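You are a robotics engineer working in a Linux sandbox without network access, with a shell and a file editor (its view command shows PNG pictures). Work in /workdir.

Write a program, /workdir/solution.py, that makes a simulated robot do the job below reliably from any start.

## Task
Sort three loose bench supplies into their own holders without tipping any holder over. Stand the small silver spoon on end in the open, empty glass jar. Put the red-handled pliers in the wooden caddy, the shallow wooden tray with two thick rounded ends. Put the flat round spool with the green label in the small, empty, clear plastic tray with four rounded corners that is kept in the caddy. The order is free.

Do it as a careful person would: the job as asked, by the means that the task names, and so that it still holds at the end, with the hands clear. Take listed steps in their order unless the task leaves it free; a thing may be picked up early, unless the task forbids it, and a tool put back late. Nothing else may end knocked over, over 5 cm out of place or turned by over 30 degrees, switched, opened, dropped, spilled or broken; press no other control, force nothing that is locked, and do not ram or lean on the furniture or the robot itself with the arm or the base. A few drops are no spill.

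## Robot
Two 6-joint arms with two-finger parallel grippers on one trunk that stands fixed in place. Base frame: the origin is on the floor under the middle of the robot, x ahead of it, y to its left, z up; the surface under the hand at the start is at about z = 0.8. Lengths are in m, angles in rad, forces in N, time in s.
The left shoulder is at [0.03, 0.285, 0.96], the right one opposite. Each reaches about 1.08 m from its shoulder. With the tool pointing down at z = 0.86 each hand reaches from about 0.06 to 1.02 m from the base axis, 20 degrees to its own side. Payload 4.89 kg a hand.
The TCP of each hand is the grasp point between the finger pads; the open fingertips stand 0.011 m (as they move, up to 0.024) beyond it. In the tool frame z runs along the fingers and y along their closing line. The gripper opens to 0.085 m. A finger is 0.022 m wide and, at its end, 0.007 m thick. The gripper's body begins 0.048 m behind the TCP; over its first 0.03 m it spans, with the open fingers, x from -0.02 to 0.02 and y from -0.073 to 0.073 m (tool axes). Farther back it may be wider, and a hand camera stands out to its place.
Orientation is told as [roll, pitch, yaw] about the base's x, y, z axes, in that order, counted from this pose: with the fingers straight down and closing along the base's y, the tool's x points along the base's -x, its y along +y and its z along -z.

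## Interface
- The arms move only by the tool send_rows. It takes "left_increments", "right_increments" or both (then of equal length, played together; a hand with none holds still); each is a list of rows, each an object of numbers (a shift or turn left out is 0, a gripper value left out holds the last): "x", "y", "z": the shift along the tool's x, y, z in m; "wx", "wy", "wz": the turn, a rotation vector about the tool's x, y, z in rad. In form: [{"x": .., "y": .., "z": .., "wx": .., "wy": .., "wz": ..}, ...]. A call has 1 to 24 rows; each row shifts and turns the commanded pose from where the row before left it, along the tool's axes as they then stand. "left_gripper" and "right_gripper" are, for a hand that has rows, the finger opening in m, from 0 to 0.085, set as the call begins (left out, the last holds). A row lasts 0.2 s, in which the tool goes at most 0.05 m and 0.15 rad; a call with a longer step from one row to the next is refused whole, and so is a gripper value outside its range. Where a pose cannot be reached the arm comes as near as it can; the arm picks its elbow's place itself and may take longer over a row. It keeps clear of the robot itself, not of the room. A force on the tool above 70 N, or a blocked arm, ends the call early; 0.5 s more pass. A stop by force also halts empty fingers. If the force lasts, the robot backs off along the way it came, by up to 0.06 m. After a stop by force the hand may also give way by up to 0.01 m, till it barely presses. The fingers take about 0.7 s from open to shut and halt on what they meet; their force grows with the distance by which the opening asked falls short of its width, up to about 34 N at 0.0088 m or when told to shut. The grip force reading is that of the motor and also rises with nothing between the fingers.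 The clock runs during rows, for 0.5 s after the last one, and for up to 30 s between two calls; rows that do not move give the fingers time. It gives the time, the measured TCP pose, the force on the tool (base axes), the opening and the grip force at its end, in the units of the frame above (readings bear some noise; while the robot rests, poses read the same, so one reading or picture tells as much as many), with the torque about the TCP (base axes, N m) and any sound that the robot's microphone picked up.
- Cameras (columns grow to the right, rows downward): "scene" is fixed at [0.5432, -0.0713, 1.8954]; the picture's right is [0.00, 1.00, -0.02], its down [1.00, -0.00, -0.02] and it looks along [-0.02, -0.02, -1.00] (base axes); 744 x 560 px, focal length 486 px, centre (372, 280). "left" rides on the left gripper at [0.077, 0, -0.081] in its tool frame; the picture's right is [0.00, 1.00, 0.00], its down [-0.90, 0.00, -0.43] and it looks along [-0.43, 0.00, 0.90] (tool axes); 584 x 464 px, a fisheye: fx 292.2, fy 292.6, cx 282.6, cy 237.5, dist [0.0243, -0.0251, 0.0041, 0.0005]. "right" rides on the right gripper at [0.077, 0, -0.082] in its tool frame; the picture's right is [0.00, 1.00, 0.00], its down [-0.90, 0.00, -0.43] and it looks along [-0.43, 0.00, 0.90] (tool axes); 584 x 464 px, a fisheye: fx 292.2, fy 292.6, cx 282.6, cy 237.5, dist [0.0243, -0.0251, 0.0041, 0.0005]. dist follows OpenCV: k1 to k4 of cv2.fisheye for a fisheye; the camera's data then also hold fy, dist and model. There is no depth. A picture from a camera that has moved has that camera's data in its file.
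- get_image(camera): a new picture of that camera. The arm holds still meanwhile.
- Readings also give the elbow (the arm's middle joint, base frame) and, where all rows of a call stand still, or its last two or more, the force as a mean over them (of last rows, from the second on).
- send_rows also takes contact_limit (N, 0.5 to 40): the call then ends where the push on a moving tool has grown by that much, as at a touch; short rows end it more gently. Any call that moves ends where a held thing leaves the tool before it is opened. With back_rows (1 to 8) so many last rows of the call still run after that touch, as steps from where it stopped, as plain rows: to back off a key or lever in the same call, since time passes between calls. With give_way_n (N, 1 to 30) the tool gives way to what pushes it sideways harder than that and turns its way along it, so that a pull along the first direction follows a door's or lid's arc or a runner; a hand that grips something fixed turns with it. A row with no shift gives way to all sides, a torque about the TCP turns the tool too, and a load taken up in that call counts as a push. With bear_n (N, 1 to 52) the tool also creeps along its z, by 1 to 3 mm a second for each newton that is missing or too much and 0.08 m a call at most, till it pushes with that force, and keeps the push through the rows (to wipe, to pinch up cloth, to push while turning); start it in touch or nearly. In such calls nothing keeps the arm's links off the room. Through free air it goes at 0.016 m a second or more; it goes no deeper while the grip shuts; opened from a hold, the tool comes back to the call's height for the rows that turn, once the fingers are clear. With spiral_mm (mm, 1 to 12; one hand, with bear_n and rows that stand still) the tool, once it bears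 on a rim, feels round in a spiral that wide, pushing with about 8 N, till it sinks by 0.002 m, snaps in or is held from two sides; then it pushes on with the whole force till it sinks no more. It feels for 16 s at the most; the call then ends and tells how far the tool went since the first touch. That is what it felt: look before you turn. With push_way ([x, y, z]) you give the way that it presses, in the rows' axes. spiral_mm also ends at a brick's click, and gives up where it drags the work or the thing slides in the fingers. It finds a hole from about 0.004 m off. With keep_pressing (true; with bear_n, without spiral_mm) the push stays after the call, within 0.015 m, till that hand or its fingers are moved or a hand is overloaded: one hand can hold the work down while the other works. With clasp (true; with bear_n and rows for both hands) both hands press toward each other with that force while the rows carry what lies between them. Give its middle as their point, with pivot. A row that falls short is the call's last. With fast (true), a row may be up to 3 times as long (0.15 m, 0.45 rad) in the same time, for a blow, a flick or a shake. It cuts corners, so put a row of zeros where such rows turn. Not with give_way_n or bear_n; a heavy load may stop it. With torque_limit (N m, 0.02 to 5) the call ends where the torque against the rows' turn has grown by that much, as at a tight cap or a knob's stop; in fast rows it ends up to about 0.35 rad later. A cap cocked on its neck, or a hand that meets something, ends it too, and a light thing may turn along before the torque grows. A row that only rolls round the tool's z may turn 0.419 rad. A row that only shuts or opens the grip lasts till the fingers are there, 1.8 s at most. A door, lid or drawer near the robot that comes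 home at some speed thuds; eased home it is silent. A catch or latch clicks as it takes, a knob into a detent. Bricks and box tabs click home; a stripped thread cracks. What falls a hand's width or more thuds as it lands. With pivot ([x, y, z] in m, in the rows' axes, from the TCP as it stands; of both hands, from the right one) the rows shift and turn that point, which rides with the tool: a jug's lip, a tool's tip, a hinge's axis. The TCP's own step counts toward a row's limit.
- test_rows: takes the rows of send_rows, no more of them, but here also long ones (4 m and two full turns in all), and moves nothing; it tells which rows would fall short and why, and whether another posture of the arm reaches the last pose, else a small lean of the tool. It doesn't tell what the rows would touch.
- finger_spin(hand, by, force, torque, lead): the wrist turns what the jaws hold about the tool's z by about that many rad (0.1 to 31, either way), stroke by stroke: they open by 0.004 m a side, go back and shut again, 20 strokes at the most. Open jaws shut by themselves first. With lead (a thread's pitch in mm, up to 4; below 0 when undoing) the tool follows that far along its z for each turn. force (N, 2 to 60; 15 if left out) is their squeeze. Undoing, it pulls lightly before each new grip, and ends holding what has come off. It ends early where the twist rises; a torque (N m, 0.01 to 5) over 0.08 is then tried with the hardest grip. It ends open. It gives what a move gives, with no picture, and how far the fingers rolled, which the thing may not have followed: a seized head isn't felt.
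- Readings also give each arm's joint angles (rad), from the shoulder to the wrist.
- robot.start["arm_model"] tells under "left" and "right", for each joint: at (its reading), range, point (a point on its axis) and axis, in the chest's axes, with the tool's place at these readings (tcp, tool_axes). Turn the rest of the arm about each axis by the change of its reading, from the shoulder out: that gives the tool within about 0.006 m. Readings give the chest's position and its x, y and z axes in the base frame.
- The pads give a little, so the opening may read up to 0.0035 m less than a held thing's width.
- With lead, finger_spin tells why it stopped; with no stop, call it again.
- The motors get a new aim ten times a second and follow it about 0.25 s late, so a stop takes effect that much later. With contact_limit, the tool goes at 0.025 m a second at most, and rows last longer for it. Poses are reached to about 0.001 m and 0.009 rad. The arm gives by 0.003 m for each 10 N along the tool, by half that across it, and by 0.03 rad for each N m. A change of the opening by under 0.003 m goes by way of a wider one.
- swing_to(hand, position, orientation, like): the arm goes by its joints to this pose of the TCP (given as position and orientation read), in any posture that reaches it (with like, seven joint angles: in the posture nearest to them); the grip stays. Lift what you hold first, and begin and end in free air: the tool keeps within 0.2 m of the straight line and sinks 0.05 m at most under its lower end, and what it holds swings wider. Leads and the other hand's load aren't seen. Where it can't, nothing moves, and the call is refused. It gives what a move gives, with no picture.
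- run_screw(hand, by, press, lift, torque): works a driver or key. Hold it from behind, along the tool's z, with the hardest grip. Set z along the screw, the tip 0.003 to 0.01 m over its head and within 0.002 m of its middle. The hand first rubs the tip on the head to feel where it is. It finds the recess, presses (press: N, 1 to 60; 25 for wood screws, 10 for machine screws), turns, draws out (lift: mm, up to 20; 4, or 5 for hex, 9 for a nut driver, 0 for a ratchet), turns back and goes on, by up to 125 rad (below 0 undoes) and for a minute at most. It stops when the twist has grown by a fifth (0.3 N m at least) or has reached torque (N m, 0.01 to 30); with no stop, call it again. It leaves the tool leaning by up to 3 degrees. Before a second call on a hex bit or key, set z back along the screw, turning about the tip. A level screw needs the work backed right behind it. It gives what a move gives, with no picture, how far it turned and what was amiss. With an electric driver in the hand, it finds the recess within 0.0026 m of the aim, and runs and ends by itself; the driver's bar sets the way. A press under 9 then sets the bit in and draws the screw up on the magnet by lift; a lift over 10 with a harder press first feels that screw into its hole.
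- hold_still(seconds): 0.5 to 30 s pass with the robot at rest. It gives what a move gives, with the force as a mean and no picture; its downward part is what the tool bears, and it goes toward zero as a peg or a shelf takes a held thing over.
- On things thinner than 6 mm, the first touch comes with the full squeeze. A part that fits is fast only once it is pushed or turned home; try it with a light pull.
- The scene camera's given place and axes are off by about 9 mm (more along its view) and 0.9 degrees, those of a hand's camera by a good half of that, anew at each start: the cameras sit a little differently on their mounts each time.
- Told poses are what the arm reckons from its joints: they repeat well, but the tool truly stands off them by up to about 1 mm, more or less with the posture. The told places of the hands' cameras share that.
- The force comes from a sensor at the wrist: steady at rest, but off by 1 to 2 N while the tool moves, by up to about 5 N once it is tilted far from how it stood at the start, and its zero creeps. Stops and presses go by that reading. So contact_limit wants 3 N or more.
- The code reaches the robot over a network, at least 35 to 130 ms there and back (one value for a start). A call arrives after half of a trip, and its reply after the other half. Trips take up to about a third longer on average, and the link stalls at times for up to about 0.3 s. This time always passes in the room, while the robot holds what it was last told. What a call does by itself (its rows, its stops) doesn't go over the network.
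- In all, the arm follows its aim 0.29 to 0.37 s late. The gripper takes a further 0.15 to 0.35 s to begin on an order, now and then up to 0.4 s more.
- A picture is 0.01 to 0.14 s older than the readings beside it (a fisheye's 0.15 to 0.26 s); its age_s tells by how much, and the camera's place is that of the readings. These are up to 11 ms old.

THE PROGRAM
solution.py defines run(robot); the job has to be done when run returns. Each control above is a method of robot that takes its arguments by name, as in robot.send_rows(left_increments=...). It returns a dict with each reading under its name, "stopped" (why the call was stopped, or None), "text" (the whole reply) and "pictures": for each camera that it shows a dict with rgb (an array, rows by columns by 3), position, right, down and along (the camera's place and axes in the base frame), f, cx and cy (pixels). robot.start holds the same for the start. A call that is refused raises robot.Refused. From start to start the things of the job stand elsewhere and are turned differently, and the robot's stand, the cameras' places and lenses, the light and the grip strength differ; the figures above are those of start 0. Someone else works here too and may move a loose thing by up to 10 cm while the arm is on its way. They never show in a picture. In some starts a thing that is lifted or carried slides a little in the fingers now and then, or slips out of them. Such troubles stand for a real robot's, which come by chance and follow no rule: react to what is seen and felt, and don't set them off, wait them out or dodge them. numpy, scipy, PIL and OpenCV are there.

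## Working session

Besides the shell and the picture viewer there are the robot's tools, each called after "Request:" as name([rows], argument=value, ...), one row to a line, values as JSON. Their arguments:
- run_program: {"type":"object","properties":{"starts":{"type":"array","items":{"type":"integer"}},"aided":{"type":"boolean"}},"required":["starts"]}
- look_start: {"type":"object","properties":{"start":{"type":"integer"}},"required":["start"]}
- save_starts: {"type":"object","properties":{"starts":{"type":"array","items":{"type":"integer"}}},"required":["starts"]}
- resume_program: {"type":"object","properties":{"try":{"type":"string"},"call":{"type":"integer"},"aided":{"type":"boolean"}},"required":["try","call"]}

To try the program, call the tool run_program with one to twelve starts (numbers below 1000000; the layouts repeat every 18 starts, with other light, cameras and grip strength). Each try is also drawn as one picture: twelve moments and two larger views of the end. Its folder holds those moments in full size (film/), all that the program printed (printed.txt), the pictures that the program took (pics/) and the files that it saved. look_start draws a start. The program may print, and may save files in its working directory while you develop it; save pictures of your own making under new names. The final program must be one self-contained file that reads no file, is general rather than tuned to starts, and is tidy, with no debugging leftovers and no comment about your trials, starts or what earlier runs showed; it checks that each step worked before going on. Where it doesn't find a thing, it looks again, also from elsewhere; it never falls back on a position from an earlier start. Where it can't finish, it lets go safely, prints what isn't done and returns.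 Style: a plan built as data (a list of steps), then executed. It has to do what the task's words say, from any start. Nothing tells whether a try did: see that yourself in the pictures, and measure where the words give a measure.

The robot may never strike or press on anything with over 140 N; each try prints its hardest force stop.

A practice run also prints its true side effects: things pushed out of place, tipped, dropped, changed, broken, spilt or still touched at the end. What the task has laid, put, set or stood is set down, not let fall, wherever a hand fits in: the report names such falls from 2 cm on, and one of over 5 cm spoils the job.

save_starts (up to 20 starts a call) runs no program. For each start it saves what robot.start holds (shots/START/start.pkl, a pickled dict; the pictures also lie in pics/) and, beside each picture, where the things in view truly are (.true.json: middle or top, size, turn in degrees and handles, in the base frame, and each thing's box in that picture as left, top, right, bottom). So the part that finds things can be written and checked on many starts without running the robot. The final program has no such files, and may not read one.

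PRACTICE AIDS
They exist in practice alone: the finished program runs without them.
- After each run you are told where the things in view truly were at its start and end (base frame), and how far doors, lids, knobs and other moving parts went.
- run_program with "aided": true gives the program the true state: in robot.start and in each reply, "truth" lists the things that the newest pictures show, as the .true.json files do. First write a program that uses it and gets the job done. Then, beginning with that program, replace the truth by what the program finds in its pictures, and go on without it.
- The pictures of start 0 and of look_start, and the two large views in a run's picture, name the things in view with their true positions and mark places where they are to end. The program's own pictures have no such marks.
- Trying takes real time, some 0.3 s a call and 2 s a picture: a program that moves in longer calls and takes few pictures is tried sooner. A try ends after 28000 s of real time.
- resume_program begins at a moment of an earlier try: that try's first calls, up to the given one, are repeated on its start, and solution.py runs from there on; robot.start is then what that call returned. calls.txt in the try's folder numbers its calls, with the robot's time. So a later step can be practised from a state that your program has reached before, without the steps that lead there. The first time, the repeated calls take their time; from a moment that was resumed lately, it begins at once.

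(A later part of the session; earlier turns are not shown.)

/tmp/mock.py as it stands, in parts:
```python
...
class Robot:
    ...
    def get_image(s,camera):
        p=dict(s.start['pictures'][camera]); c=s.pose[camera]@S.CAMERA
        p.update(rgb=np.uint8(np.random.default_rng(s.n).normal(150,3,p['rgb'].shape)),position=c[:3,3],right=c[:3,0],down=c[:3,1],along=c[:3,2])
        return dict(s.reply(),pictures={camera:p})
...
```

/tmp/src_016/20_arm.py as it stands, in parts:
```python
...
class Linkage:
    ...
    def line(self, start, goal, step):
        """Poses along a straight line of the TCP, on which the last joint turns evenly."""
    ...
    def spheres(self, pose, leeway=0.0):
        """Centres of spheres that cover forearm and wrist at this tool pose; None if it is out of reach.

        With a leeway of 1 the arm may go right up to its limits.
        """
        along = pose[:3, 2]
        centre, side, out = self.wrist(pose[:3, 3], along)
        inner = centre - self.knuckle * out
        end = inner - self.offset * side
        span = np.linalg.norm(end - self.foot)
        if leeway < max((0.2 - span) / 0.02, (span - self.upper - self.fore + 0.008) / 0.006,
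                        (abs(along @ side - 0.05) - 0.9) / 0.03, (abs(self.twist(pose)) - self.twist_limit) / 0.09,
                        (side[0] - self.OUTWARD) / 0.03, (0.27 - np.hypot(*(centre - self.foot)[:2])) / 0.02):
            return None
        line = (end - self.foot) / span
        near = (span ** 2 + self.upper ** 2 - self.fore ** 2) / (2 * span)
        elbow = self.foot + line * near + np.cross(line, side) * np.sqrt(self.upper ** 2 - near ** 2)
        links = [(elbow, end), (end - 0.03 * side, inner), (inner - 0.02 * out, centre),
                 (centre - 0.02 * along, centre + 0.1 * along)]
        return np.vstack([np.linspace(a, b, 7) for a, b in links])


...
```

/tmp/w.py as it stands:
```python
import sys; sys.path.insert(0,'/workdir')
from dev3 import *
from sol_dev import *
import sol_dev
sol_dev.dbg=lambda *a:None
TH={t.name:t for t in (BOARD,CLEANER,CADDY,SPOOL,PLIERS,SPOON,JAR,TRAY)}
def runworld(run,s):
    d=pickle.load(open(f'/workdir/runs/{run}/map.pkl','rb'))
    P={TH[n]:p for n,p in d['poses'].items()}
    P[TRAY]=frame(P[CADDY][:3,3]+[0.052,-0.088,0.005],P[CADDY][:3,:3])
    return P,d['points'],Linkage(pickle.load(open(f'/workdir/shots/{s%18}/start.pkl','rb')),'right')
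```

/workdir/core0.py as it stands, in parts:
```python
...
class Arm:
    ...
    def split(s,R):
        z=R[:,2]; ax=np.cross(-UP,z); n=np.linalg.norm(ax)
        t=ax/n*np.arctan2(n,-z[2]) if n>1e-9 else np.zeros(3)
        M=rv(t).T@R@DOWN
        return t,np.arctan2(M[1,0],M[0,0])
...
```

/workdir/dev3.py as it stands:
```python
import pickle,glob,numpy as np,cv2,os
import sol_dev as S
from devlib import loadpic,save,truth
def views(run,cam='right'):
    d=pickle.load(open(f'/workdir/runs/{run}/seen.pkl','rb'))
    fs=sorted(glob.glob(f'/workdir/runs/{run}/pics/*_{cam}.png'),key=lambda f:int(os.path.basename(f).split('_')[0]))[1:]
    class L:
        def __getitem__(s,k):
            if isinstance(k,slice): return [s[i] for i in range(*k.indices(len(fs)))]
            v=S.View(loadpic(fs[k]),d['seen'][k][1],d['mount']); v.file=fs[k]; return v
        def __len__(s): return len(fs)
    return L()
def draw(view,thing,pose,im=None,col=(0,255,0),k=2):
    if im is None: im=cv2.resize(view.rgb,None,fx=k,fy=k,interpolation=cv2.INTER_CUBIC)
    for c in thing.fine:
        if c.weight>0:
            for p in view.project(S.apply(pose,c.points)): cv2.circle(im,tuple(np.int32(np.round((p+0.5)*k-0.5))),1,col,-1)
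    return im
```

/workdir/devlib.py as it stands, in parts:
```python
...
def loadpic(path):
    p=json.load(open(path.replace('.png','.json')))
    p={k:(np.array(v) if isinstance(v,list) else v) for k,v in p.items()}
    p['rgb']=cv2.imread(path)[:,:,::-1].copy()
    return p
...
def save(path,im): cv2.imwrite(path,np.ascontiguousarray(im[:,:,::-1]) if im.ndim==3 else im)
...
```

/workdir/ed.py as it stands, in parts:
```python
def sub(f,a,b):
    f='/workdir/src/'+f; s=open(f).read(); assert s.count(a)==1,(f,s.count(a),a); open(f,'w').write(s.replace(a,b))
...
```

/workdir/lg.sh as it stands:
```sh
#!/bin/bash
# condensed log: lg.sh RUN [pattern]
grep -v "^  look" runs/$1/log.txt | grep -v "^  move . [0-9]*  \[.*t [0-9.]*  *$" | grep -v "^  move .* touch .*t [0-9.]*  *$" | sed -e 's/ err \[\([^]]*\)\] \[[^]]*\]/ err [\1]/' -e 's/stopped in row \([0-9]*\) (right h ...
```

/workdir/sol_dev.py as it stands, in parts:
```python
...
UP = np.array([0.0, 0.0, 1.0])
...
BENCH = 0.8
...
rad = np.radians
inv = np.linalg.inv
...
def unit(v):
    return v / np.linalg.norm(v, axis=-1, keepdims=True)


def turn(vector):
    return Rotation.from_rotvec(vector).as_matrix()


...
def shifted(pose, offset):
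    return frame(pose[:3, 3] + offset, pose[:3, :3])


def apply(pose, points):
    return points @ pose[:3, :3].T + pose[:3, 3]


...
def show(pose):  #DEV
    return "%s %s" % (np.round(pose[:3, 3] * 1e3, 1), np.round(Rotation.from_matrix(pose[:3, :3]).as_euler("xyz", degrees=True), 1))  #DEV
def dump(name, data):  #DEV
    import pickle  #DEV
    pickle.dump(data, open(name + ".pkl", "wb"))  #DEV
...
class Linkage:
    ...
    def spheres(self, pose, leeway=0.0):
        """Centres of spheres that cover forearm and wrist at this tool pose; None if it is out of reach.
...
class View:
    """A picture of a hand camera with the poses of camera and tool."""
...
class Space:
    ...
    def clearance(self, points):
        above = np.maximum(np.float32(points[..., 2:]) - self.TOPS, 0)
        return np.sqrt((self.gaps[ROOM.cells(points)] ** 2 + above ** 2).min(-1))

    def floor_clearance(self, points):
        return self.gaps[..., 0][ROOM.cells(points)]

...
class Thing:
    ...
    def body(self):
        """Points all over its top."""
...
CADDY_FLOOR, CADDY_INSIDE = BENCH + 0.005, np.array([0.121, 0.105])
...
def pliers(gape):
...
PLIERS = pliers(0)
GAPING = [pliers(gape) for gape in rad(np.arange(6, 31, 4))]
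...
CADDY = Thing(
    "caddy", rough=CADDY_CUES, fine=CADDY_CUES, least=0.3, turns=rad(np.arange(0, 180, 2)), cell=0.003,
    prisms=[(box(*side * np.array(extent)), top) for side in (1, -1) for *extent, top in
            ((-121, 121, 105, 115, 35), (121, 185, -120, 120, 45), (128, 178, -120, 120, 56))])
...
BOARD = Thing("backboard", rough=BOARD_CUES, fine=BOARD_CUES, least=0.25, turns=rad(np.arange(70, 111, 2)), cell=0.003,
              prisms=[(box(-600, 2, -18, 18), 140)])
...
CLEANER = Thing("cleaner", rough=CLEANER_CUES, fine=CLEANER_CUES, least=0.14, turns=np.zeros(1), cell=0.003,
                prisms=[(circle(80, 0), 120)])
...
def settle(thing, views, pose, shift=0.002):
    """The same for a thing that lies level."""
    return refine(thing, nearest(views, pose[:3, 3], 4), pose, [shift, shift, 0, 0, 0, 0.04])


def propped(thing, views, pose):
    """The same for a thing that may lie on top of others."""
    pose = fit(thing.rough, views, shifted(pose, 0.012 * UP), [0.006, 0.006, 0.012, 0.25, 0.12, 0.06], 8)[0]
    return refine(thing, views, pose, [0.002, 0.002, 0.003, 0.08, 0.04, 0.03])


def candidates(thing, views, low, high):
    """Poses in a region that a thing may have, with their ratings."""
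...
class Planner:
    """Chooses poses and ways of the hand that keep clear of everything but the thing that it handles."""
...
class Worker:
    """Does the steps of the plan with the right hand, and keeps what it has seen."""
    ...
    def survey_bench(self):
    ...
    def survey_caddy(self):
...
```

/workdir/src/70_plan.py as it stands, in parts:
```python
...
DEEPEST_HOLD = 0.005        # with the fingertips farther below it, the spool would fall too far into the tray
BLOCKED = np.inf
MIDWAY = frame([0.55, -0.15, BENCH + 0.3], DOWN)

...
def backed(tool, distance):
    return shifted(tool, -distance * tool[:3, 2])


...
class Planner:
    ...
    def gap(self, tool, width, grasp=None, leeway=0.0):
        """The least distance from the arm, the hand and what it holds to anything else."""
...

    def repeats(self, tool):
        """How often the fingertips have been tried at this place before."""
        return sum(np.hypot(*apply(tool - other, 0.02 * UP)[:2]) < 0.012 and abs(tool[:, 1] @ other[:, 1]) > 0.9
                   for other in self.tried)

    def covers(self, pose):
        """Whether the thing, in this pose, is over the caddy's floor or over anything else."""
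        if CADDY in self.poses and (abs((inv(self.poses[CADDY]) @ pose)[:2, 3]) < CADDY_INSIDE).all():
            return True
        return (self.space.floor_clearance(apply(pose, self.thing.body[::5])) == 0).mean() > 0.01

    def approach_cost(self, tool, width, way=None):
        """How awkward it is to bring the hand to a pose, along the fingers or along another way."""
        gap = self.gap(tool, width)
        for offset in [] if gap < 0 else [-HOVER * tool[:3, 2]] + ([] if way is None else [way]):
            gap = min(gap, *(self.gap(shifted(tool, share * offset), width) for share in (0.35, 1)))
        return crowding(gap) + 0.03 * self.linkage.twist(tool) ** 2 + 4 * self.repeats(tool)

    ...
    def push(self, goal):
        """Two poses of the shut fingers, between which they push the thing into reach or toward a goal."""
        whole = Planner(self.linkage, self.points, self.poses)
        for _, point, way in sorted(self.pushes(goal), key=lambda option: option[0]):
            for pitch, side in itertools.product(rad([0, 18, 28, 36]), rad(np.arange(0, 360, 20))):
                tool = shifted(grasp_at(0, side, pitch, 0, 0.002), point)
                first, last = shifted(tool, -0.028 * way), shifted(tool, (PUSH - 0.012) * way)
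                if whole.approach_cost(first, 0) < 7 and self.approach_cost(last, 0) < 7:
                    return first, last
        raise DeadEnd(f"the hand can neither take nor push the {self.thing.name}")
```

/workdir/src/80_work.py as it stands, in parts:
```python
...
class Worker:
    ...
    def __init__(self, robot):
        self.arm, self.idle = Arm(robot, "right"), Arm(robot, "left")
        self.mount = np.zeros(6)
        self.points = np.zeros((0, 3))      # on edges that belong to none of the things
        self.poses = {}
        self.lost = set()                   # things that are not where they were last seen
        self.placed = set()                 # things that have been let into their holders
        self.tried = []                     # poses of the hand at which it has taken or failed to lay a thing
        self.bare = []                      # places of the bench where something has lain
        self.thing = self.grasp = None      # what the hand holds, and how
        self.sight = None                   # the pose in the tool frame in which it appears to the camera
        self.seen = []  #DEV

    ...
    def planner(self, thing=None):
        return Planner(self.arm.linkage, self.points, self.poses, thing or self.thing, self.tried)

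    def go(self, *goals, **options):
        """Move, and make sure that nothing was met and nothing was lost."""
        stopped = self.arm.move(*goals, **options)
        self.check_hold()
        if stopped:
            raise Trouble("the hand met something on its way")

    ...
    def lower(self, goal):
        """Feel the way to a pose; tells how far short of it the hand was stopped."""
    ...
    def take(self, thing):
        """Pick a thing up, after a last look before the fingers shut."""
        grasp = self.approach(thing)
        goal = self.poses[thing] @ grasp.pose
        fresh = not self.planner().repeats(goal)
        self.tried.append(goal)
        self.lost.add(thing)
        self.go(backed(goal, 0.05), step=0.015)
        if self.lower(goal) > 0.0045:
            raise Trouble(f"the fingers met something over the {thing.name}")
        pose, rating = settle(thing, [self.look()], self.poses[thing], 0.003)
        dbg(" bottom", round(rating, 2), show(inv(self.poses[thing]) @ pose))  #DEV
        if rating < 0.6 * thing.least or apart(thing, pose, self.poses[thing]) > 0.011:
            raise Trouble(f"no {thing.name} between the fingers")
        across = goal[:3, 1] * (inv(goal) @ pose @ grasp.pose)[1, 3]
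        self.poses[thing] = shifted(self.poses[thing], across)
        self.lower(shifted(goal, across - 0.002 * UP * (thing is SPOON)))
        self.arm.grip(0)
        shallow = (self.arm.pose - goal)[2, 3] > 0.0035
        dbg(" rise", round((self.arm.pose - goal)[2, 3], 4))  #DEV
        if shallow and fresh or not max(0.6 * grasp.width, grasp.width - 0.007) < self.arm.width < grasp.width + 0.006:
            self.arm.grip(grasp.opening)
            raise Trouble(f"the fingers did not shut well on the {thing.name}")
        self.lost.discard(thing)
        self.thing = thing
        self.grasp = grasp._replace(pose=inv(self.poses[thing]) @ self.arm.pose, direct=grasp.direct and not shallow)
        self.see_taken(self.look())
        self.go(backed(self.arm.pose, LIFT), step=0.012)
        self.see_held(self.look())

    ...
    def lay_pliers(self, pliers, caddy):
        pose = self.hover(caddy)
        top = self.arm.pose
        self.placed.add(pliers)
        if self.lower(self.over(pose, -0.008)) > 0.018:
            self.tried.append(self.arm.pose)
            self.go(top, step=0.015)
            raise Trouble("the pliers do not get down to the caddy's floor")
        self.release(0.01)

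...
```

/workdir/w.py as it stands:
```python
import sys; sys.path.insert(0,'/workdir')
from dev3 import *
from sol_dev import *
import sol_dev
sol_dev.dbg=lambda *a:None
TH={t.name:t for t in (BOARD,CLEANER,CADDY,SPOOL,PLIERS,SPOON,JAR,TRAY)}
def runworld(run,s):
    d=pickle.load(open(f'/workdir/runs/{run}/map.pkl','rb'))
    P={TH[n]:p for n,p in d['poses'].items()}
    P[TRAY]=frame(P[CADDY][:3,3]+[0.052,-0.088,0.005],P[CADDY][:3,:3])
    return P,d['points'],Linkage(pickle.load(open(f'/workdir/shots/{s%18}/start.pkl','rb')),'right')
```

```bash
cd /workdir; grep -n " 31[5-9]\.\| 32[0-1]\." runs/019_start79/calls.txt; python3 - <<'E'
import pickle,numpy as np
s=pickle.load(open('/workdir/shots/7/start.pkl','rb'))
m=s['arm_model']['right']
np.set_printoptions(suppress=True,precision=4)
for k in m: print(k,np.array(m[k]))
E
cat > solution.py <<'E'
def run(robot):
    print(robot.start["text"][:1200])
    robot.get_image(camera="scene")
    robot.get_image(camera="left")
E
```

```text
182:182 315.6 s send_rows
183:183 316.6 s hold_still
184:184 316.7 s get_image
185:185 318.7 s send_rows
186:186 320.0 s send_rows
187:187 321.5 s send_rows
at [-0.0648  0.0541  0.      1.6389  1.6926  1.5708 -0.0649]
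range [[-2.9671  2.9671]
 [-1.6581  1.9548]
 [ 0.      0.    ]
 [ 0.0349  2.8623]
 [-1.1519  4.7648]
 [-2.9671  2.9671]
 [-3.0543  3.0543]]
point [[ 0.06   -0.42    0.    ]
 [ 0.0689 -0.2823  0.    ]
 [ 0.0689 -0.2823  0.    ]
 [ 0.0834 -0.4145  0.4244]
 [ 0.4716 -0.4397  0.3766]
 [ 0.4799 -0.313   0.3766]
 [ 0.5796 -0.3194  0.2766]]
axis [[ 0.      0.      1.    ]
 [ 0.0647  0.9979  0.    ]
 [ 0.      0.      0.    ]
 [ 0.0647  0.9979  0.    ]
 [-0.0647 -0.9979  0.    ]
 [-0.9979  0.0647  0.0002]
 [-0.0002  0.0001 -1.    ]]
slides [False False False False False False False]
tcp [ 0.5796 -0.3194  0.1346]
tool_axes [[-1.     -0.0001  0.0002]
 [-0.0001  1.      0.0001]
 [-0.0002  0.0001 -1.    ]]
```

Request:
resume_program(try="019_start79", call=185)

```text
start 79: the program ran to its end; ended at 319 s after 2 calls; force stops 0; side effects: none; picture: runs/022_start79/film.png
truly, at the start (base frame, m): bead spoon middle [0.444, -0.172, 0.807], turned 162.0 degrees; empty bead jar middle [0.57, -0.136, 0.839], turned -161.0 degrees; pliers middle [0.964, -0.154, 0.808], turned 139.0 degrees; wooden caddy middle [0.521, 0.126, 0.828], turned 83.0 degrees; stretch cord spool middle [0.739, -0.186, 0.806], turned -40.0 degrees; clear spool tray middle [0.573, 0.038, 0.812], turned 83.0 degrees; cleaner lid middle [0.681, -0.35, 0.916], turned to -0.0 degrees (shut 0.0, open 100.0); ultrasonic cleaner middle [0.697, -0.35, 0.855], turned 90.0 degrees; cleaner start key middle [0.781, -0.35, 0.854], slid to -0.0 (shut 0.0, open 0.002); ultrasonic cleaner plug middle [0.408, -0.3, 0.885], turned 90.0 degrees; ultrasonic cleaner cord middle [0.496, -0.328, 0.811]; beaded bangle middle [0.66, -0.51, 0.804], turned 90.0 degrees; beaded bangle middle [0.57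, -0.51, 0.804], turned 90.0 degrees; water jug middle [0.83, -0.53, 0.872], turned -180.0 degrees; needle case cap middle [0.629, -0.038, 0.818], turned 83.0 degrees; glue carton middle [0.601, 0.165, 0.818], turned 83.0 degrees
truly, at the end (base frame, m): bead spoon middle [0.531, -0.196, 0.807], turned 162.0 degrees; empty bead jar middle [0.57, -0.136, 0.839], turned -161.0 degrees; pliers middle [0.462, 0.155, 0.813], turned -96.0 degrees; wooden caddy middle [0.52, 0.125, 0.828], turned 83.0 degrees; stretch cord spool middle [0.572, 0.039, 0.812], turned -64.0 degrees; clear spool tray middle [0.573, 0.037, 0.812], turned 83.0 degrees; ultrasonic cleaner cord middle [0.496, -0.328, 0.811]; ultrasonic cleaner plug middle [0.408, -0.3, 0.885], turned 90.0 degrees; needle case cap middle [0.628, -0.039, 0.818], turned 83.0 degrees; ultrasonic cleaner middle [0.697, -0.35, 0.855], turned 90.0 degrees; cleaner lid middle [0.681, -0.35, 0.916], turned to -0.0 degrees (shut 0.0, open 100.0); clear thread spool middle [0.496, 0.038, 0.81], turned 90.0 degrees; spool plug middle [0.489, 0.085, 0.811], turned 90.0 degrees; cleaner start key middle [0.781, -0.35, 0.854], slid to -0.0 (shut 0.0, open 0.002); beading wire spool middle [0.54, 0.109, 0.812], turned 32.0 degrees; beaded bangle middle [0.57, -0.51, 0.804], turned 90.0 degrees
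truly, parts that move: cleaner lid turns from 0 (shut) to 100 (open) degrees: -0 at the start, -0 to -0 on the way, -0 at the end; cleaner start key slides from 0 (shut) to 2 (open) mm: -0 at the start, -0 to -0 on the way, -0 at the end; tweezer leg turns from 0 (shut) to 2 (open) degrees: -0 at the start, -0 to 0.7 on the way, 0.1 at the end
clock: 318.7
left_position: [0.4497, 0.4796, 1.2495]
left_orientation: [0.002, -0.002, 0.345]
left_contact_force: [0.2, -0.3, -0.3]
left_wrist_torque: [0.03, 0.02, -0.01]
left_width: 0.0852
left_grip_force: 0.0
left_joint angles: [-0.497, -0.244, 0.0, 1.506, 1.265, 1.573, -0.152]
left_elbow: [-0.0269, 0.3653, 1.372]
right_position: [0.5235, -0.1932, 0.8435]
right_orientation: [-0.002, 0.468, 2.908]
right_contact_force: [0.1, 1.0, -1.5]
right_wrist_torque: [-0.15, -0.05, -0.05]
right_width: 0.024
right_grip_force: 0.0
right_joint angles: [0.302, 0.323, 0.0, 2.314, 3.047, 1.801, -2.655]
right_elbow: [0.187, -0.3729, 1.3629]
right joints allow a turn about the tool's z of: [5.585, -0.349]
the right forearm leant on something, up to 80 N
chest position: [-0.0, 0.0001, 0.96]
chest axes: [[1.0, 0.0, 0.0001], [0.0, 1.0, -0.0001], [-0.0001, 0.0001, 1.0]]
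hardest press of base, trunk or arm so far: 79 N
stops so far: 1
stopped in row 3 (right hand): the arm was blocked (forearm on something outside); the commanded pose is now the measured one
```

```bash
cd /workdir; cp sol_v18.py solution.py; ls runs/022_start79 runs/022_start79/pics runs/022_start79/film; python3 -c "
from PIL import Image
print(Image.open('runs/022_start79/film.png').size)"
```

```text
runs/022_start79:
calls.txt
film
film.png
pics
printed.txt
solution.py

runs/022_start79/film:
00_0s.png
01_19s.png
02_30s.png
03_50s.png
04_93s.png
05_125s.png
06_145s.png
07_175s.png
08_208s.png
09_250s.png
10_283s.png
11_319s.png

runs/022_start79/pics:
213_scene.json
213_scene.png
214_left.json
214_left.png
(1280, 1000)
```

View /workdir/runs/022_start79/film.png

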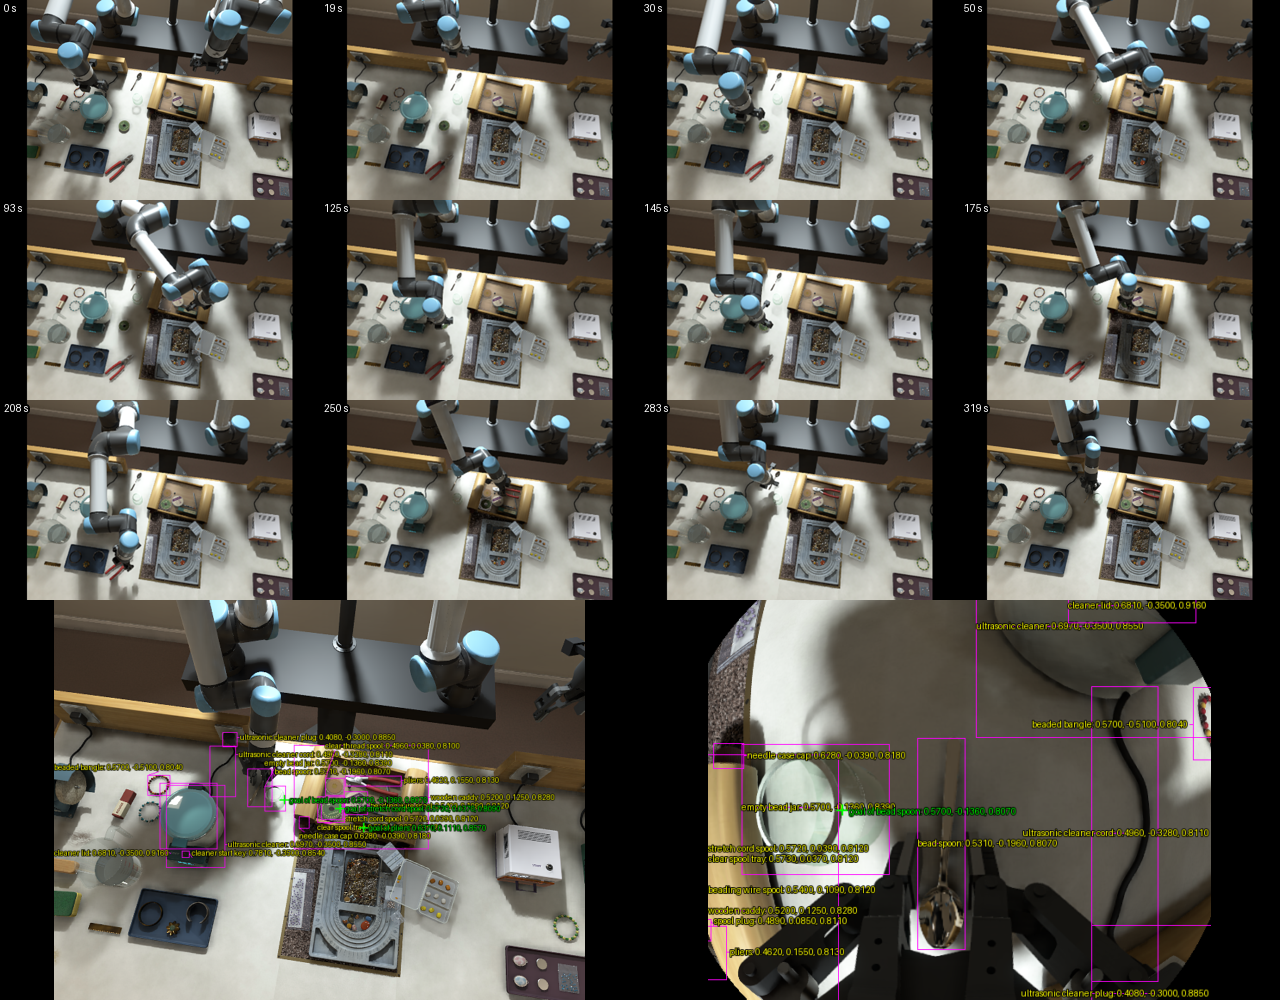

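```bash
cd /workdir; cat > /tmp/b2.py <<'E'
from w import *
s=pickle.load(open('/workdir/shots/7/start.pkl','rb'))
m=s['arm_model']['right']
q=np.array([0.302, 0.323, 0.0, 2.314, 3.047, 1.801, -2.655])
pts=np.array(m['point'])+[0,0,0.96]; ax=np.array(m['axis']); tcp=np.array(m['tcp'])+[0,0,0.96]
for i in range(7):
    if not ax[i].any(): continue
    Rm=turn(ax[i]*(q[i]-m['at'][i]))
    pts[i+1:]=(pts[i+1:]-pts[i])@Rm.T+pts[i]; ax[i+1:]=ax[i+1:]@Rm.T; tcp=Rm@(tcp-pts[i])+pts[i]
print(np.round(pts,3),np.round(ax,2),tcp)
P,R,L=runworld('019_start79',79)
k=(R[:,0]>0.3)&(R[:,0]<0.45)&(R[:,1]<-0.22)&(R[:,2]>0.9)
print(k.sum(),np.percentile(R[k],[1,10,50,90,99,100],axis=0).round(3))
E
cd /tmp; python3 b2.py; cd /workdir; python3 -c "
from PIL import Image
a=Image.open('runs/022_start79/pics/213_scene.png');b=Image.open('runs/022_start79/pics/214_left.png');c=Image.open('runs/022_start79/film/11_319s.png');print(a.size,b.size,c.size)
m=Image.new('RGB',(1300,560));m.paste(a.crop((150,90,400,330)).resize((583,560),Image.LANCZOS),(0,0));m.paste(b,(600,0));m.save('pics/b2.png')"
```

```text
[[ 0.06  -0.42   0.96 ]
 [ 0.019 -0.288  0.96 ]
 [ 0.019 -0.288  0.96 ]
 [ 0.187 -0.373  1.363]
 [ 0.368 -0.317  1.02 ]
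 [ 0.33  -0.196  1.02 ]
 [ 0.461 -0.179  0.971]] [[ 0.    0.    1.  ]
 [-0.3   0.95  0.  ]
 [ 0.    0.    0.  ]
 [-0.3   0.95  0.  ]
 [ 0.3  -0.95  0.  ]
 [-0.88 -0.27 -0.4 ]
 [ 0.44 -0.1  -0.89]] [ 0.52349174 -0.19303972  0.84371511]
471 [[ 0.301 -0.449  0.904]
 [ 0.362 -0.333  0.916]
 [ 0.395 -0.278  0.936]
 [ 0.409 -0.242  0.94 ]
 [ 0.423 -0.238  0.976]
 [ 0.431 -0.237  0.976]]
(744, 560) (584, 464) (640, 400)
```

View /workdir/pics/b2.png

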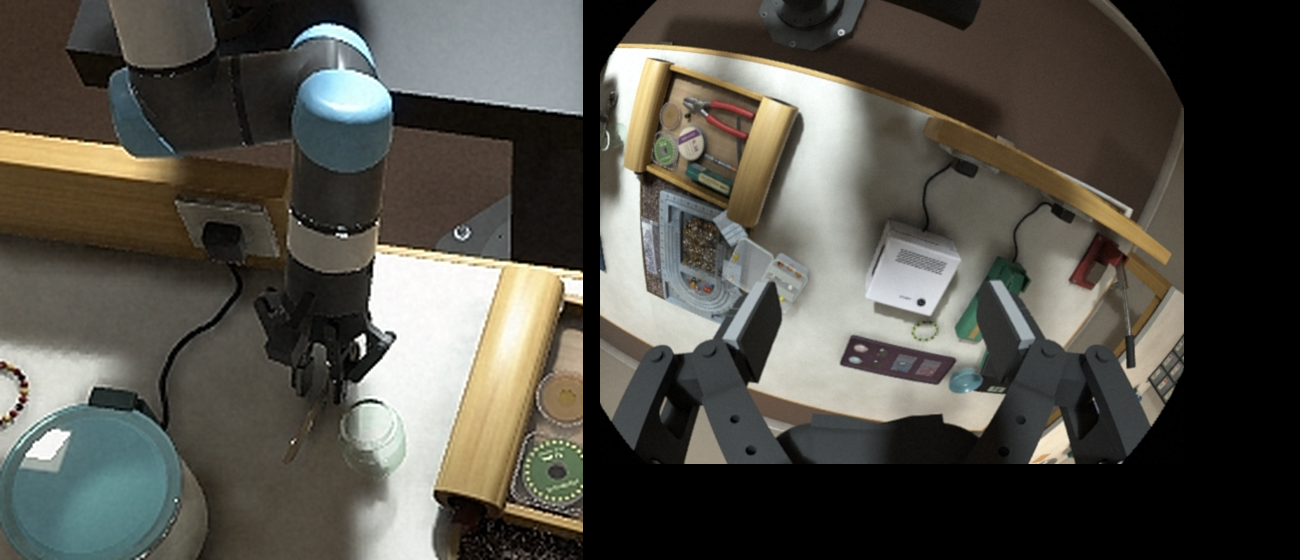

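```bash
cd /workdir; cat > /tmp/b3.py <<'E'
from w import *
rows=[]
for f in sorted(glob.glob('/workdir/runs/01[1-9]*/map.pkl')):
    run=f.split('/')[3]; s=int(run.split('start')[1])
    P,R,L=runworld(run,s)
    big={t:p for t,p in P.items() if t in (BOARD,CLEANER)}
    sp=Planner(L,np.zeros((0,3)),big).space
    seen=pickle.load(open(f'/workdir/runs/{run}/seen.pkl','rb'))['seen']
    best=np.full(6,9.)
    for pose,w in seen:
        S_=L.spheres(pose,3)
        if S_ is None: continue
        c=sp.clearance(S_)
        best=np.minimum(best,[c[:6].min(),c[6],c[7:14].min(),c[14:21].min(),c[21:].min(),S_[:,2].min()-0.8])
    rows.append((run,best))
for k,n in enumerate(['forearm','end','wrist1','wrist2','wrist3','bench']):
    print(n,[(r[:3]+r[9:],round(b[k]*1e3)) for r,b in sorted(rows,key=lambda x:x[1][k])[:14]])
E
cd /tmp; python3 b3.py; cat /tmp/pl.py
```

```text
forearm [('01132', 80), ('01339', 83), ('01649', 85), ('01131', 87), ('01767', 88), ('01135', 100), ('01133', 103), ('01242', 115), ('01760', 116), ('01126', 118), ('01134', 120), ('01442', 122), ('01245', 123), ('01125', 124)]
end [('01135', 65), ('01979', 68), ('01132', 69), ('01127', 69), ('01769', 73), ('01133', 75), ('01245', 75), ('01336', 77), ('01339', 88), ('01342', 89), ('01651', 90), ('01125', 91), ('01134', 99), ('01649', 100)]
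wrist1 [('01135', 65), ('01245', 67), ('01979', 68), ('01132', 69), ('01127', 69), ('01769', 72), ('01133', 73), ('01134', 77), ('01336', 77), ('01131', 84), ('01342', 87), ('01339', 87), ('01126', 88), ('01649', 89)]
wrist2 [('01336', 81), ('01979', 85), ('01125', 87), ('01134', 90), ('01339', 90), ('01133', 92), ('01130', 100), ('01236', 107), ('01342', 108), ('01443', 111), ('01129', 112), ('01241', 116), ('01759', 116), ('01763', 120)]
wrist3 [('01768', 58), ('01130', 59), ('01236', 60), ('01132', 61), ('01766', 69), ('01129', 69), ('01134', 72), ('01443', 72), ('01244', 74), ('01762', 74), ('01653', 75), ('01133', 75), ('01126', 76), ('01243', 78)]
bench [('01129', 141), ('01133', 141), ('01126', 141), ('01131', 141), ('01765', 145), ('01237', 145), ('01247', 145), ('01655', 145), ('01132', 146), ('01443', 146), ('01759', 146), ('01245', 146), ('01649', 147), ('01767', 147)]
from w import *
runs={}
for r in sorted(glob.glob('/workdir/runs/01[126]_*')):
    r=r.split('/')[-1]; runs[int(r.split('start')[1])%18]=r
g=GRASPS[SPOON][0]
for s,run in sorted(runs.items()):
    P,R,L=runworld(run,s); P.pop(SPOOL); P.pop(PLIERS)
    if JAR not in P: continue
    pl=Planner(L,R,P,SPOON); out=[]
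    for dp in (0,-4,4):
        grasp=frame(g.pose[:3,3],turn([0,rad(dp),0])@g.pose[:3,:3])
        c,pose,way=pl.place(grasp,0.007)
        n=sum(pl.approach_cost(p@grasp,0.013,w)<BLOCKED for _,p,w in pl.spoon_places()) if dp==0 else ''
        if pose is None: out.append('BLOCKED'); continue
        t=pose@grasp; sp=L.spheres(t); pts=apply(t,hand_points(0.013))
        out.append('%.1f %s [arm %d floor %d hand %d]'%(c,n,1e3*(pl.space.clearance(sp).min()-0.057),1e3*(sp[:,2].min()-0.937),1e3*pl.space.clearance(pts).min()))
    print(s,np.round(P[JAR][:2,3],2),' | '.join(out),flush=True)
```

```bash
cd /workdir; cat > /tmp/b4.py <<'E'
from w import *
rows=[]
for f in sorted(glob.glob('/workdir/runs/01[1-9]*/map.pkl')):
    run=f.split('/')[3]; s=int(run.split('start')[1])
    P,R,L=runworld(run,s)
    seen=pickle.load(open(f'/workdir/runs/{run}/seen.pkl','rb'))['seen']
    for t in (BOARD,CLEANER):
        if t not in P: continue
        sp=Planner(L,np.zeros((0,3)),{t:P[t]}).space
        for k,(pose,w) in enumerate(seen):
            S_=L.spheres(pose,3)
            if S_ is None: continue
            c=sp.clearance(S_)
            if c[6]<0.095:
                e=apply(inv(P[t]),S_[6]); d=unit(S_[6]-S_[0])
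                print(run,k,t.name,round(c[6]*1e3),'end in thing',np.round(e*1e3),'dir',np.round(d@P[t][:3,:3],2))
E
cd /tmp; python3 b4.py; grep -n "bottom\|blocked" /workdir/runs/019_start79/log.txt | cut -c1-110 | tail -14
```

```text
011_start25 54 backboard 91 end in thing [-219.  -47.  225.] dir [-0.06 -0.54 -0.84]
011_start27 48 backboard 69 end in thing [-14.  11. 209.] dir [ 0.29 -0.47 -0.83]
011_start32 58 backboard 69 end in thing [ 34. -77. 160.] dir [ 0.24 -0.51 -0.83]
011_start33 38 backboard 75 end in thing [-45.  40. 212.] dir [ 0.12 -0.46 -0.88]
011_start33 39 backboard 75 end in thing [-46.  41. 211.] dir [ 0.12 -0.46 -0.88]
011_start35 52 backboard 65 end in thing [ 36. -58. 177.] dir [ 0.3  -0.26 -0.92]
012_start45 31 cleaner 76 end in thing [-70.  92. 187.] dir [ 0.74  0.26 -0.62]
012_start45 32 cleaner 75 end in thing [-71.  91. 187.] dir [ 0.74  0.26 -0.62]
013_start36 56 backboard 79 end in thing [-91. -15. 219.] dir [ 0.13 -0.48 -0.87]
013_start36 57 backboard 77 end in thing [-91. -13. 217.] dir [ 0.13 -0.48 -0.87]
013_start36 61 backboard 90 end in thing [-130.  -25.  230.] dir [ 0.07 -0.53 -0.85]
013_start36 62 backboard 89 end in thing [-130.  -24.  229.] dir [ 0.07 -0.52 -0.85]
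013_start39 56 backboard 89 end in thing [-129.   -6.  229.] dir [ 0.16 -0.5  -0.85]
013_start39 57 backboard 88 end in thing [-127.   -5.  228.] dir [ 0.16 -0.5  -0.85]
013_start39 101 cleaner 90 end in thing [125.  79. 182.] dir [ 0.92  0.25 -0.31]
013_start42 34 cleaner 90 end in thing [-115.    5.  203.] dir [ 0.7   0.16 -0.69]
013_start42 35 cleaner 89 end in thing [-116.    4.  201.] dir [ 0.7   0.16 -0.7 ]
016_start51 42 backboard 94 end in thing [-44.  17. 234.] dir [ 0.14 -0.54 -0.83]
016_start51 43 backboard 90 end in thing [-46.  17. 230.] dir [ 0.13 -0.53 -0.84]
017_start69 48 backboard 76 end in thing [-46.  41. 212.] dir [ 0.12 -0.46 -0.88]
017_start69 49 backboard 73 end in thing [-45.  43. 209.] dir [ 0.12 -0.45 -0.89]
019_start79 51 backboard 68 end in thing [-82.   9. 208.] dir [ 0.14 -0.43 -0.89]
019_start79 55 backboard 68 end in thing [-83.   9. 208.] dir [ 0.14 -0.43 -0.89]
019_start79 59 backboard 68 end in thing [-84.  10. 208.] dir [ 0.14 -0.43 -0.89]
019_start79 63 backboard 68 end in thing [-83.   9. 208.] dir [ 0.14 -0.43 -0.89]
019_start79 67 backboard 68 end in thing [-83.  10. 208.] dir [ 0.14 -0.43 -0.89]
019_start79 68 backboard 68 end in thing [-84.   9. 208.] dir [ 0.14 -0.43 -0.89]
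97: bottom 0.66 [ 0.2 -0.2  0. ] [0. 0. 0.]
154: bottom 0.47 [-0.9  1.   0. ] [0.  0.  1.4]
199: bottom 0.57 [ 0.2 -1.   0. ] [0.  0.  0.6]
231: bottom 0.19 [-6.5  0.7  0. ] [0.  0.  1.2]
232:  move r 5 touch [ 0.5242 -0.1921  0.8438] err [ 2.7  1.5 18.6] [-0.002 -0.014  0.004] w 0.024 F [0.1, 1.0
254: bottom 0.2 [-6.8  0.7  0. ] [0.  0.  1.4]
255:  move r 4 touch [ 0.524  -0.192   0.8438] err [ 2.8  1.8 18.5] [ 0.004 -0.011  0.003] w 0.024 F [0.4, 1.0
277: bottom 0.23 [-8.9  0.4  0. ] [0.  0.  1.6]
278:  move r 4 touch [ 0.5219 -0.1923  0.8411] err [ 0.5  1.3 15.9] [ 0.003 -0.001 -0.   ] w 0.024 F [0.5, 1.1
300: bottom 0.22 [-9.2  1.5  0. ] [0.  0.  1.2]
301:  move r 5 touch [ 0.5242 -0.1914  0.8428] err [ 3.3  3.  17.6] [ 0.006 -0.011  0.003] w 0.024 F [0.3, 1.0
323: bottom 0.21 [-7.6  0.8  0. ] [0.  0.  1.3]
324:  move r 4 touch [ 0.5236 -0.1924  0.8309] err [2.2 1.3 5.7] [ 0.    -0.01   0.002] w 0.024 F [0.2, 1.2, -
353: bottom 0.48 [-3.5 -0.3  0. ] [0.  0.  0.9]
```

```bash
cd /workdir; cat devlib.py | head -30; cat > /tmp/st79.py <<'E'
from w import *
run='018_start79'
fs=sorted(glob.glob(f'/workdir/runs/{run}/pics/*_right.png'))[1:]
W=Worker.__new__(Worker)
W.mount=np.zeros(6); W.points=np.zeros((0,3)); W.poses={}; W.lost=set(); W.placed=set(); W.tried=[]; W.bare=[]; W.thing=W.grasp=W.sight=None
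class A:
    def move(s,*a,**k): pass
W.idle=A()
sol_dev.dump=lambda *a:None
W.tour=lambda:[View(loadpic(f),0.085,W.mount) for f in fs[:16]]
it=iter(fs[16:20])
W.look_down=lambda *a:View(loadpic(next(it)),0.085,W.mount)
W.survey_bench(); W.survey_caddy()
print({t.name:show(p) for t,p in W.poses.items()})
pickle.dump(dict(mount=W.mount,points=W.points,poses={t.name:p for t,p in W.poses.items()},bare=W.bare),open('/workdir/state79.pkl','wb'))
E
cd /tmp; time python3 st79.py
cat > /tmp/a1.py <<'E'
from w import *
d=pickle.load(open('/workdir/state79.pkl','rb'))
P={TH[n]:p for n,p in d['poses'].items()}
V=lambda n,w=0.02:View(loadpic(f'/workdir/runs/018_start79/pics/{n}_right.png'),w,d['mount'])
for pair,w in (((141,145),0.02),((162,165),0.068),((182,185),0.06)):
    vs=[V(n,w) for n in pair]
    lo,hi=np.array([0.47,0.15])-0.24,np.array([0.47,0.15])+0.24
    o=candidates(PLIERS,vs,lo,hi)
    print(pair,[(round(r,2),show(p)) for p,r in o[:2]])
    p,r=propped(PLIERS,vs,o[0][0]); print('  propped',round(r,2),show(p))
    for z in (0.005,0.009,0.013):
        p,r=settle(PLIERS,vs,shifted(o[0][0],UP*z),0.003); print('  floor',z,round(r,2),show(p))
    for k,f in enumerate([pliers(rad(2)),pliers(rad(4))]+GAPING[:2]):
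        p,r=settle(f,vs,shifted(o[0][0],UP*0.005),0.003); print('  gape',k,round(r,2),show(p))
E
python3 a1.py
```

```text
import json,numpy as np,cv2,pickle
def loadpic(path):
    p=json.load(open(path.replace('.png','.json')))
    p={k:(np.array(v) if isinstance(v,list) else v) for k,v in p.items()}
    p['rgb']=cv2.imread(path)[:,:,::-1].copy()
    return p
def project(p,X):
    X=np.asarray(X,float); A=np.stack([p['right'],p['down'],p['along']],1)
    c=(X-p['position'])@A
    if 'dist' in p:
        r=np.hypot(c[...,0],c[...,1])+1e-12; t=np.arctan2(r,c[...,2]); k=p['dist']
        td=t*(1+k[0]*t**2+k[1]*t**4+k[2]*t**6+k[3]*t**8)
        return np.stack([p['f']*td*c[...,0]/r+p['cx'],p['fy']*td*c[...,1]/r+p['cy']],-1)
    return np.stack([p['f']*c[...,0]/c[...,2]+p['cx'],p['f']*c[...,1]/c[...,2]+p['cy']],-1)
def ortho(p,c,half,z,res=0.0005,yaw=0):
    hx,hy=(half,half) if np.isscalar(half) else half
    u=np.arange(-hx,hx,res); v=np.arange(-hy,hy,res)
    U,V=np.meshgrid(u,v,indexing='ij'); cs,sn=np.cos(yaw),np.sin(yaw)
    X=np.stack([c[0]+cs*U-sn*V,c[1]+sn*U+cs*V,np.full_like(U,z)],-1)
    uv=project(p,X).astype(np.float32)
    return cv2.remap(p['rgb'],uv[...,0],uv[...,1],cv2.INTER_CUBIC)
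def grid(im,step):
    im=im.copy(); h,w=im.shape[:2]
    for k in range(-50,51):
        col=(255,0,0) if k==0 else (0,0,255)
        for y in range(0,h,6): 
            x=w//2+k*step
            if 0<=x<w: im[y,x]=col
        for x in range(0,w,6):
            y=h//2+k*step
{'backboard': '[ 379.8 -239.5  800. ] [ 0.   0.  89.5]', 'cleaner': '[ 681.2 -347.   800. ] [0. 0. 0.]', 'caddy': '[521.5 126.2 800. ] [ 0.   0.  83.2]', 'spool': '[ 740.  -184.8  800. ] [ 0.  0. -0.]', 'pliers': '[ 961.4 -159.9  800. ] [  0.    0.  138.3]', 'spoon': '[ 445.8 -171.4  800. ] [  0.    0.  162.9]', 'jar': '[ 570.6 -134.8  800. ] [0. 0. 0.]', 'tray': '[573.3  41.  805. ] [ 0.   0.  83.8]'}
(141, 145) [(np.float64(0.3), '[488.3 154.9 800. ] [  0.    0.  -95.1]'), (np.float64(0.21), '[524.1 148.2 800. ] [   0.    0. -101.]')]
  propped 0.4 [486.1 156.3 824.3] [  1.   10.2 -93.9]
  floor 0.005 0.33 [487.2 152.6 805. ] [  0.    0.  -95.8]
  floor 0.009 0.35 [487.1 154.2 809. ] [  0.    0.  -95.7]
  floor 0.013 0.36 [486.9 155.  813. ] [  0.    0.  -95.6]
  gape 0 0.38 [486.6 153.1 805. ] [  0.    0.  -95.2]
  gape 1 0.43 [485.5 153.3 805. ] [  0.    0.  -93.9]
  gape 2 0.46 [485.7 155.7 805. ] [  0.    0.  -93.7]
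  gape 3 0.32 [487.2 156.6 805. ] [  0.    0.  -95.2]
(162, 165) [(np.float64(0.3), '[487.9 153.  800. ] [  0.    0.  -95.1]'), (np.float64(0.18), '[451. 153. 800.] [  0.    0.  -79.9]')]
  propped 0.38 [486.8 155.7 819.7] [ -2.3   6.2 -95.2]
  floor 0.005 0.33 [487.4 152.2 805. ] [  0.    0.  -95.6]
  floor 0.009 0.35 [487.4 153.7 809. ] [  0.    0.  -95.4]
  floor 0.013 0.37 [487.4 155.1 813. ] [  0.    0.  -95.5]
  gape 0 0.38 [486.5 152.7 805. ] [  0.    0.  -94.9]
  gape 1 0.44 [485.5 153.1 805. ] [  0.    0.  -93.9]
  gape 2 0.46 [485.7 156.  805. ] [  0.    0.  -93.8]
  gape 3 0.33 [487.  157.2 805. ] [  0.    0.  -95.3]
(182, 185) [(np.float64(0.4), '[469.9 150.2 800. ] [  0.    0.  -90.1]'), (np.float64(0.21), '[502.7 150.2 800. ] [   0.     0.  -100.4]')]
  propped 0.48 [469.7 153.8 814.3] [ -4.8   3.9 -89.6]
  floor 0.005 0.42 [470.1 152.1 805. ] [  0.    0.  -90.1]
  floor 0.009 0.44 [470.1 153.3 809. ] [  0.    0.  -89.8]
  floor 0.013 0.45 [470.2 153.9 813. ] [  0.    0.  -89.5]
  gape 0 0.45 [469.4 152.  805. ] [  0.   0. -89.]
  gape 1 0.4 [469.5 153.2 805. ] [  0.    0.  -89.7]
  gape 2 0.33 [470.4 154.9 805. ] [  0.    0.  -90.7]
  gape 3 0.25 [473.1 153.1 805. ] [  0.    0.  -92.1]
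real	0m39.553s
user	0m40.715s
sys	0m1.174s
```

```bash
cd /workdir; cp -r src src_v18; cat > /tmp/e1.py <<'E'
import sys; sys.path.insert(0,'/workdir')
from ed import *
# forearm's end
sub('20_arm.py','''        links = [(elbow, end), (end - 0.03 * side, inner), (inner - 0.02 * out, centre),
                 (centre - 0.02 * along, centre + 0.1 * along)]
''','''        heel = end + 0.025 * unit(end - elbow)
        links = [(elbow, end), (heel - 0.03 * side, heel + 0.03 * side), (end - 0.03 * side, inner),
                 (inner - 0.02 * out, centre), (centre - 0.02 * along, centre + 0.1 * along)]
''')
# tries carry a cost
sub('70_plan.py','''    def repeats(self, tool):
        """How often the fingertips have been tried at this place before."""
        return sum(np.hypot(*apply(tool - other, 0.02 * UP)[:2]) < 0.012 and abs(tool[:, 1] @ other[:, 1]) > 0.9
                   for other in self.tried)

    def covers(self, pose):
        """Whether the thing, in this pose, is over the caddy's floor or over anything else."""
        if CADDY in self.poses and (abs((inv(self.poses[CADDY]) @ pose)[:2, 3]) < CADDY_INSIDE).all():
            return True
        return (self.space.floor_clearance(apply(pose, self.thing.body[::5])) == 0).mean() > 0.01
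''','''    def doubt(self, tool):
        """The cost that earlier tries with the fingertips at this place have left."""
        return sum(cost for other, cost in self.tried
                   if np.hypot(*apply(tool - other, 0.02 * UP)[:2]) < 0.012 and abs(tool[:, 1] @ other[:, 1]) > 0.9)

    def ground(self, pose):
        """The height of the bench or of the caddy's floor under a pose."""
        inside = CADDY in self.poses and (abs((inv(self.poses[CADDY]) @ pose)[:2, 3]) < CADDY_INSIDE).all()
        return CADDY_FLOOR if inside else BENCH

    def covers(self, pose):
        """Whether the thing, in this pose, is over the caddy's floor or over anything else."""
        overlap = (self.space.floor_clearance(apply(pose, self.thing.body[::5])) == 0).mean()
        return self.ground(pose) > BENCH or overlap > 0.01
''')
sub('70_plan.py','+ 4 * self.repeats(tool)','+ self.doubt(tool)')
sub('70_plan.py','''                if whole.approach_cost(first, 0) < 7 and self.approach_cost(last, 0) < 7:
''','''                if (whole.approach_cost(first, 0) < 7 and self.approach_cost(last, 0) < 7
                        and all(self.gap(pose, 0) > 0.004 for pose in self.linkage.line(first, last, 0.008))):
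''')
sub('80_work.py','''        self.tried = []                     # poses of the hand at which it has taken or failed to lay a thing
''','''        self.tried = []                     # poses that the hand has tried, each with the cost of trying it again
''')
sub('80_work.py','''            self.tried.append(self.arm.pose)
''','''            self.tried.append((self.arm.pose, RETRY))
''')
sub('70_plan.py','BLOCKED = np.inf\n','RETRY, BLOCKED = 4, np.inf      # costs\n')
sub('80_work.py','''        fresh = not self.planner().repeats(goal)
        self.tried.append(goal)
        self.lost.add(thing)
        self.go(backed(goal, 0.05), step=0.015)
        if self.lower(goal) > 0.0045:
            raise''','''        fresh = not self.planner().doubt(goal)
        self.tried.append((goal, RETRY))
        self.lost.add(thing)
        self.go(backed(goal, 0.05), step=0.015)
        if self.lower(goal) > 0.0045:
            self.tried.append((goal, BLOCKED))
            raise''')
E
python3 /tmp/e1.py; grep -n "repeats" src/*
```

```text
(no output)
```

```bash
cd /workdir; grep -h "^!!" runs/01[1-9]*/log.txt | sort | uniq -c | sort -rn; cat runs/018*/printed.txt | grep -v "^Not" | sort | uniq -c | sort -rn; for r in $(grep -l "met something over" runs/01[1-7]*/log.txt | cut -d/ -f2); do echo "--- $r"; ./lg.sh $r | grep -B5 -A7 "met something over" | cut -c1-130 | head -30; done
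```

```text
     35 !! the fingers did not shut well on the pliers
     14 !! the spoon slipped out of the fingers
      9 !! the pliers slipped out of the fingers
      9 !! no spool between the fingers
      8 !! the jar is not under the hand
      6 !! the fingers did not shut well on the spoon
      3 !! the fingers met something over the pliers
      2 !! the spoon cannot be put in as it is held
      2 !! the spool slipped out of the fingers
      2 !! the hand cannot get at the spoon
      2 !! the hand cannot get at the pliers
      2 !! no spoon in sight
      2 !! no spoon between the fingers
      2 !! no pliers between the fingers
      1 !! the spool cannot be put in as it is held
      1 !! no grasp of the spoon suits the jar
      1 !! could not keep the spoon in sight
     13 put the pliers in the caddy: the fingers met something over the pliers
      7 put the spool in the clear tray: the fingers met something over the spool
      3 put the pliers in the caddy: the fingers did not shut well on the pliers
      2 stand the spoon in the jar: the spoon slipped out of the fingers
      2 put the spool in the clear tray: no spool between the fingers
      2 put the pliers in the caddy: the pliers slipped out of the fingers
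      1 put the spool in the clear tray: no spool seen in the holder
--- 012_start44
== fetch ['pliers', 'caddy']
 grasp options 192 direct 3.7 any 0.0
 grasp pliers 0.0 [2 0 21.7] [180 0 -0.] 0.068 True
 find pliers 1 [(0.57, '[875.7 -142.5 800.] [0 0 173.1]')] [0.57, 0.53, 0.27, 0.25, 0.21] moved 2.0
 move r 5 touch [0.8736 -0.1427 0.8279] err [0.2 -0.1 6.2] w 0.0692 F [0.1, 0.7, 2.9] t 189.4 TOUCH
!! the fingers met something over the pliers
== fetch ['pliers', 'caddy']
 TRUE pliers (0.915, -0.18, 0.808) 131.0 1 (0.798, 0.817) in tool [-13 -48 149.]
 propped []
 find pliers 2 [(0.5, '[908.4 -185.6 800.] [0 0 130.9]')] [0.5, 0.26, 0.22, 0.2] moved 108.4
 grasp options 244 direct 3.7 any 0.0
 grasp pliers 0.0 [2 0 21.7] [180 0 -0.] 0.068 True
 find pliers 1 [(0.57, '[908.5 -186.3 800.] [0 0 131.3]')] [0.57, 0.53, 0.26, 0.25, 0.23] moved 1.2
--- 013_start39
 propped []
 find pliers 2 [(0.5, '[927.1 -77.7 800.] [0 0 132.6]')] [0.5, 0.24, 0.2, 0.19] moved 18.2
 grasp pliers 19.8 [34.7 5.8 31.6] [165 15 12.] 0.042 False
 find pliers 1 [(0.46, '[928.6 -77.7 800.] [0 0 131.8]')] [0.46, 0.42, 0.21, 0.21, 0.17] moved 2.5
 move r 9 touch [0.8981 -0.0569 0.8376] err [-0.1 -0.7 0.4] w 0.0416 F [0.5, -0.5, 1.1] t 149.3 TOUCH
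!! the fingers met something over the pliers
== fetch ['pliers', 'caddy']
 propped []
 find pliers 2 [(0.5, '[927.1 -78 800.] [0 0 132.7]')] [0.5, 0.24, 0.2, 0.19] moved 1.6
 grasp pliers 19.2 [35.2 5.4 29.8] [165 0 -12.] 0.042 False
 find pliers 1 [(0.56, '[927.1 -78.2 800.] [0 0 133.]')] [0.56, 0.52, 0.25, 0.2, 0.14] moved 0.6
 bottom 0.29 [-1.6 0.7 0.] [0 0 -0.2]
 grip 0 -> 0.0149 30.0 F [-1.7, -0.8, 9.8] t 176.5 
--- 016_start58
== fetch ['pliers', 'caddy']
 grasp options 400 direct 3.8 any 0.2
 grasp pliers 0.0 [2 0 21.7] [180 0 -0.] 0.068 True
 find pliers 1 [(0.55, '[753.8 -64.1 800.] [0 0 -21.7]')] [0.55, 0.51, 0.25, 0.23, 0.21] moved 3.2
 move r 5 touch [0.7567 -0.0644 0.8281] err [0.7 -0.1 6.5] w 0.0684 F [0.8, 0.9, 1.6] t 177.1 TOUCH
!! the fingers met something over the pliers
== fetch ['pliers', 'caddy']
 TRUE pliers (0.701, -0.091, 0.808) -31.0 1 (0.798, 0.817) in tool [76 0 153.]
 propped []
 find pliers 2 [(0.23, '[703.1 -82.8 800.] [0 0 -29.7]')] [0.23, 0.22, 0.18, 0.18] moved 65.0
 gaping 0.43 [710.1 -74.2 800.] [0 0 -42.8]
 grip 0 -> 0.0493 25.3 F [0.2, -0.2, 0.0] t 209.0 
 grip 0.071 -> 0.0713 0.1 F [0.5, -0.3, -0.1] t 210.3 
```

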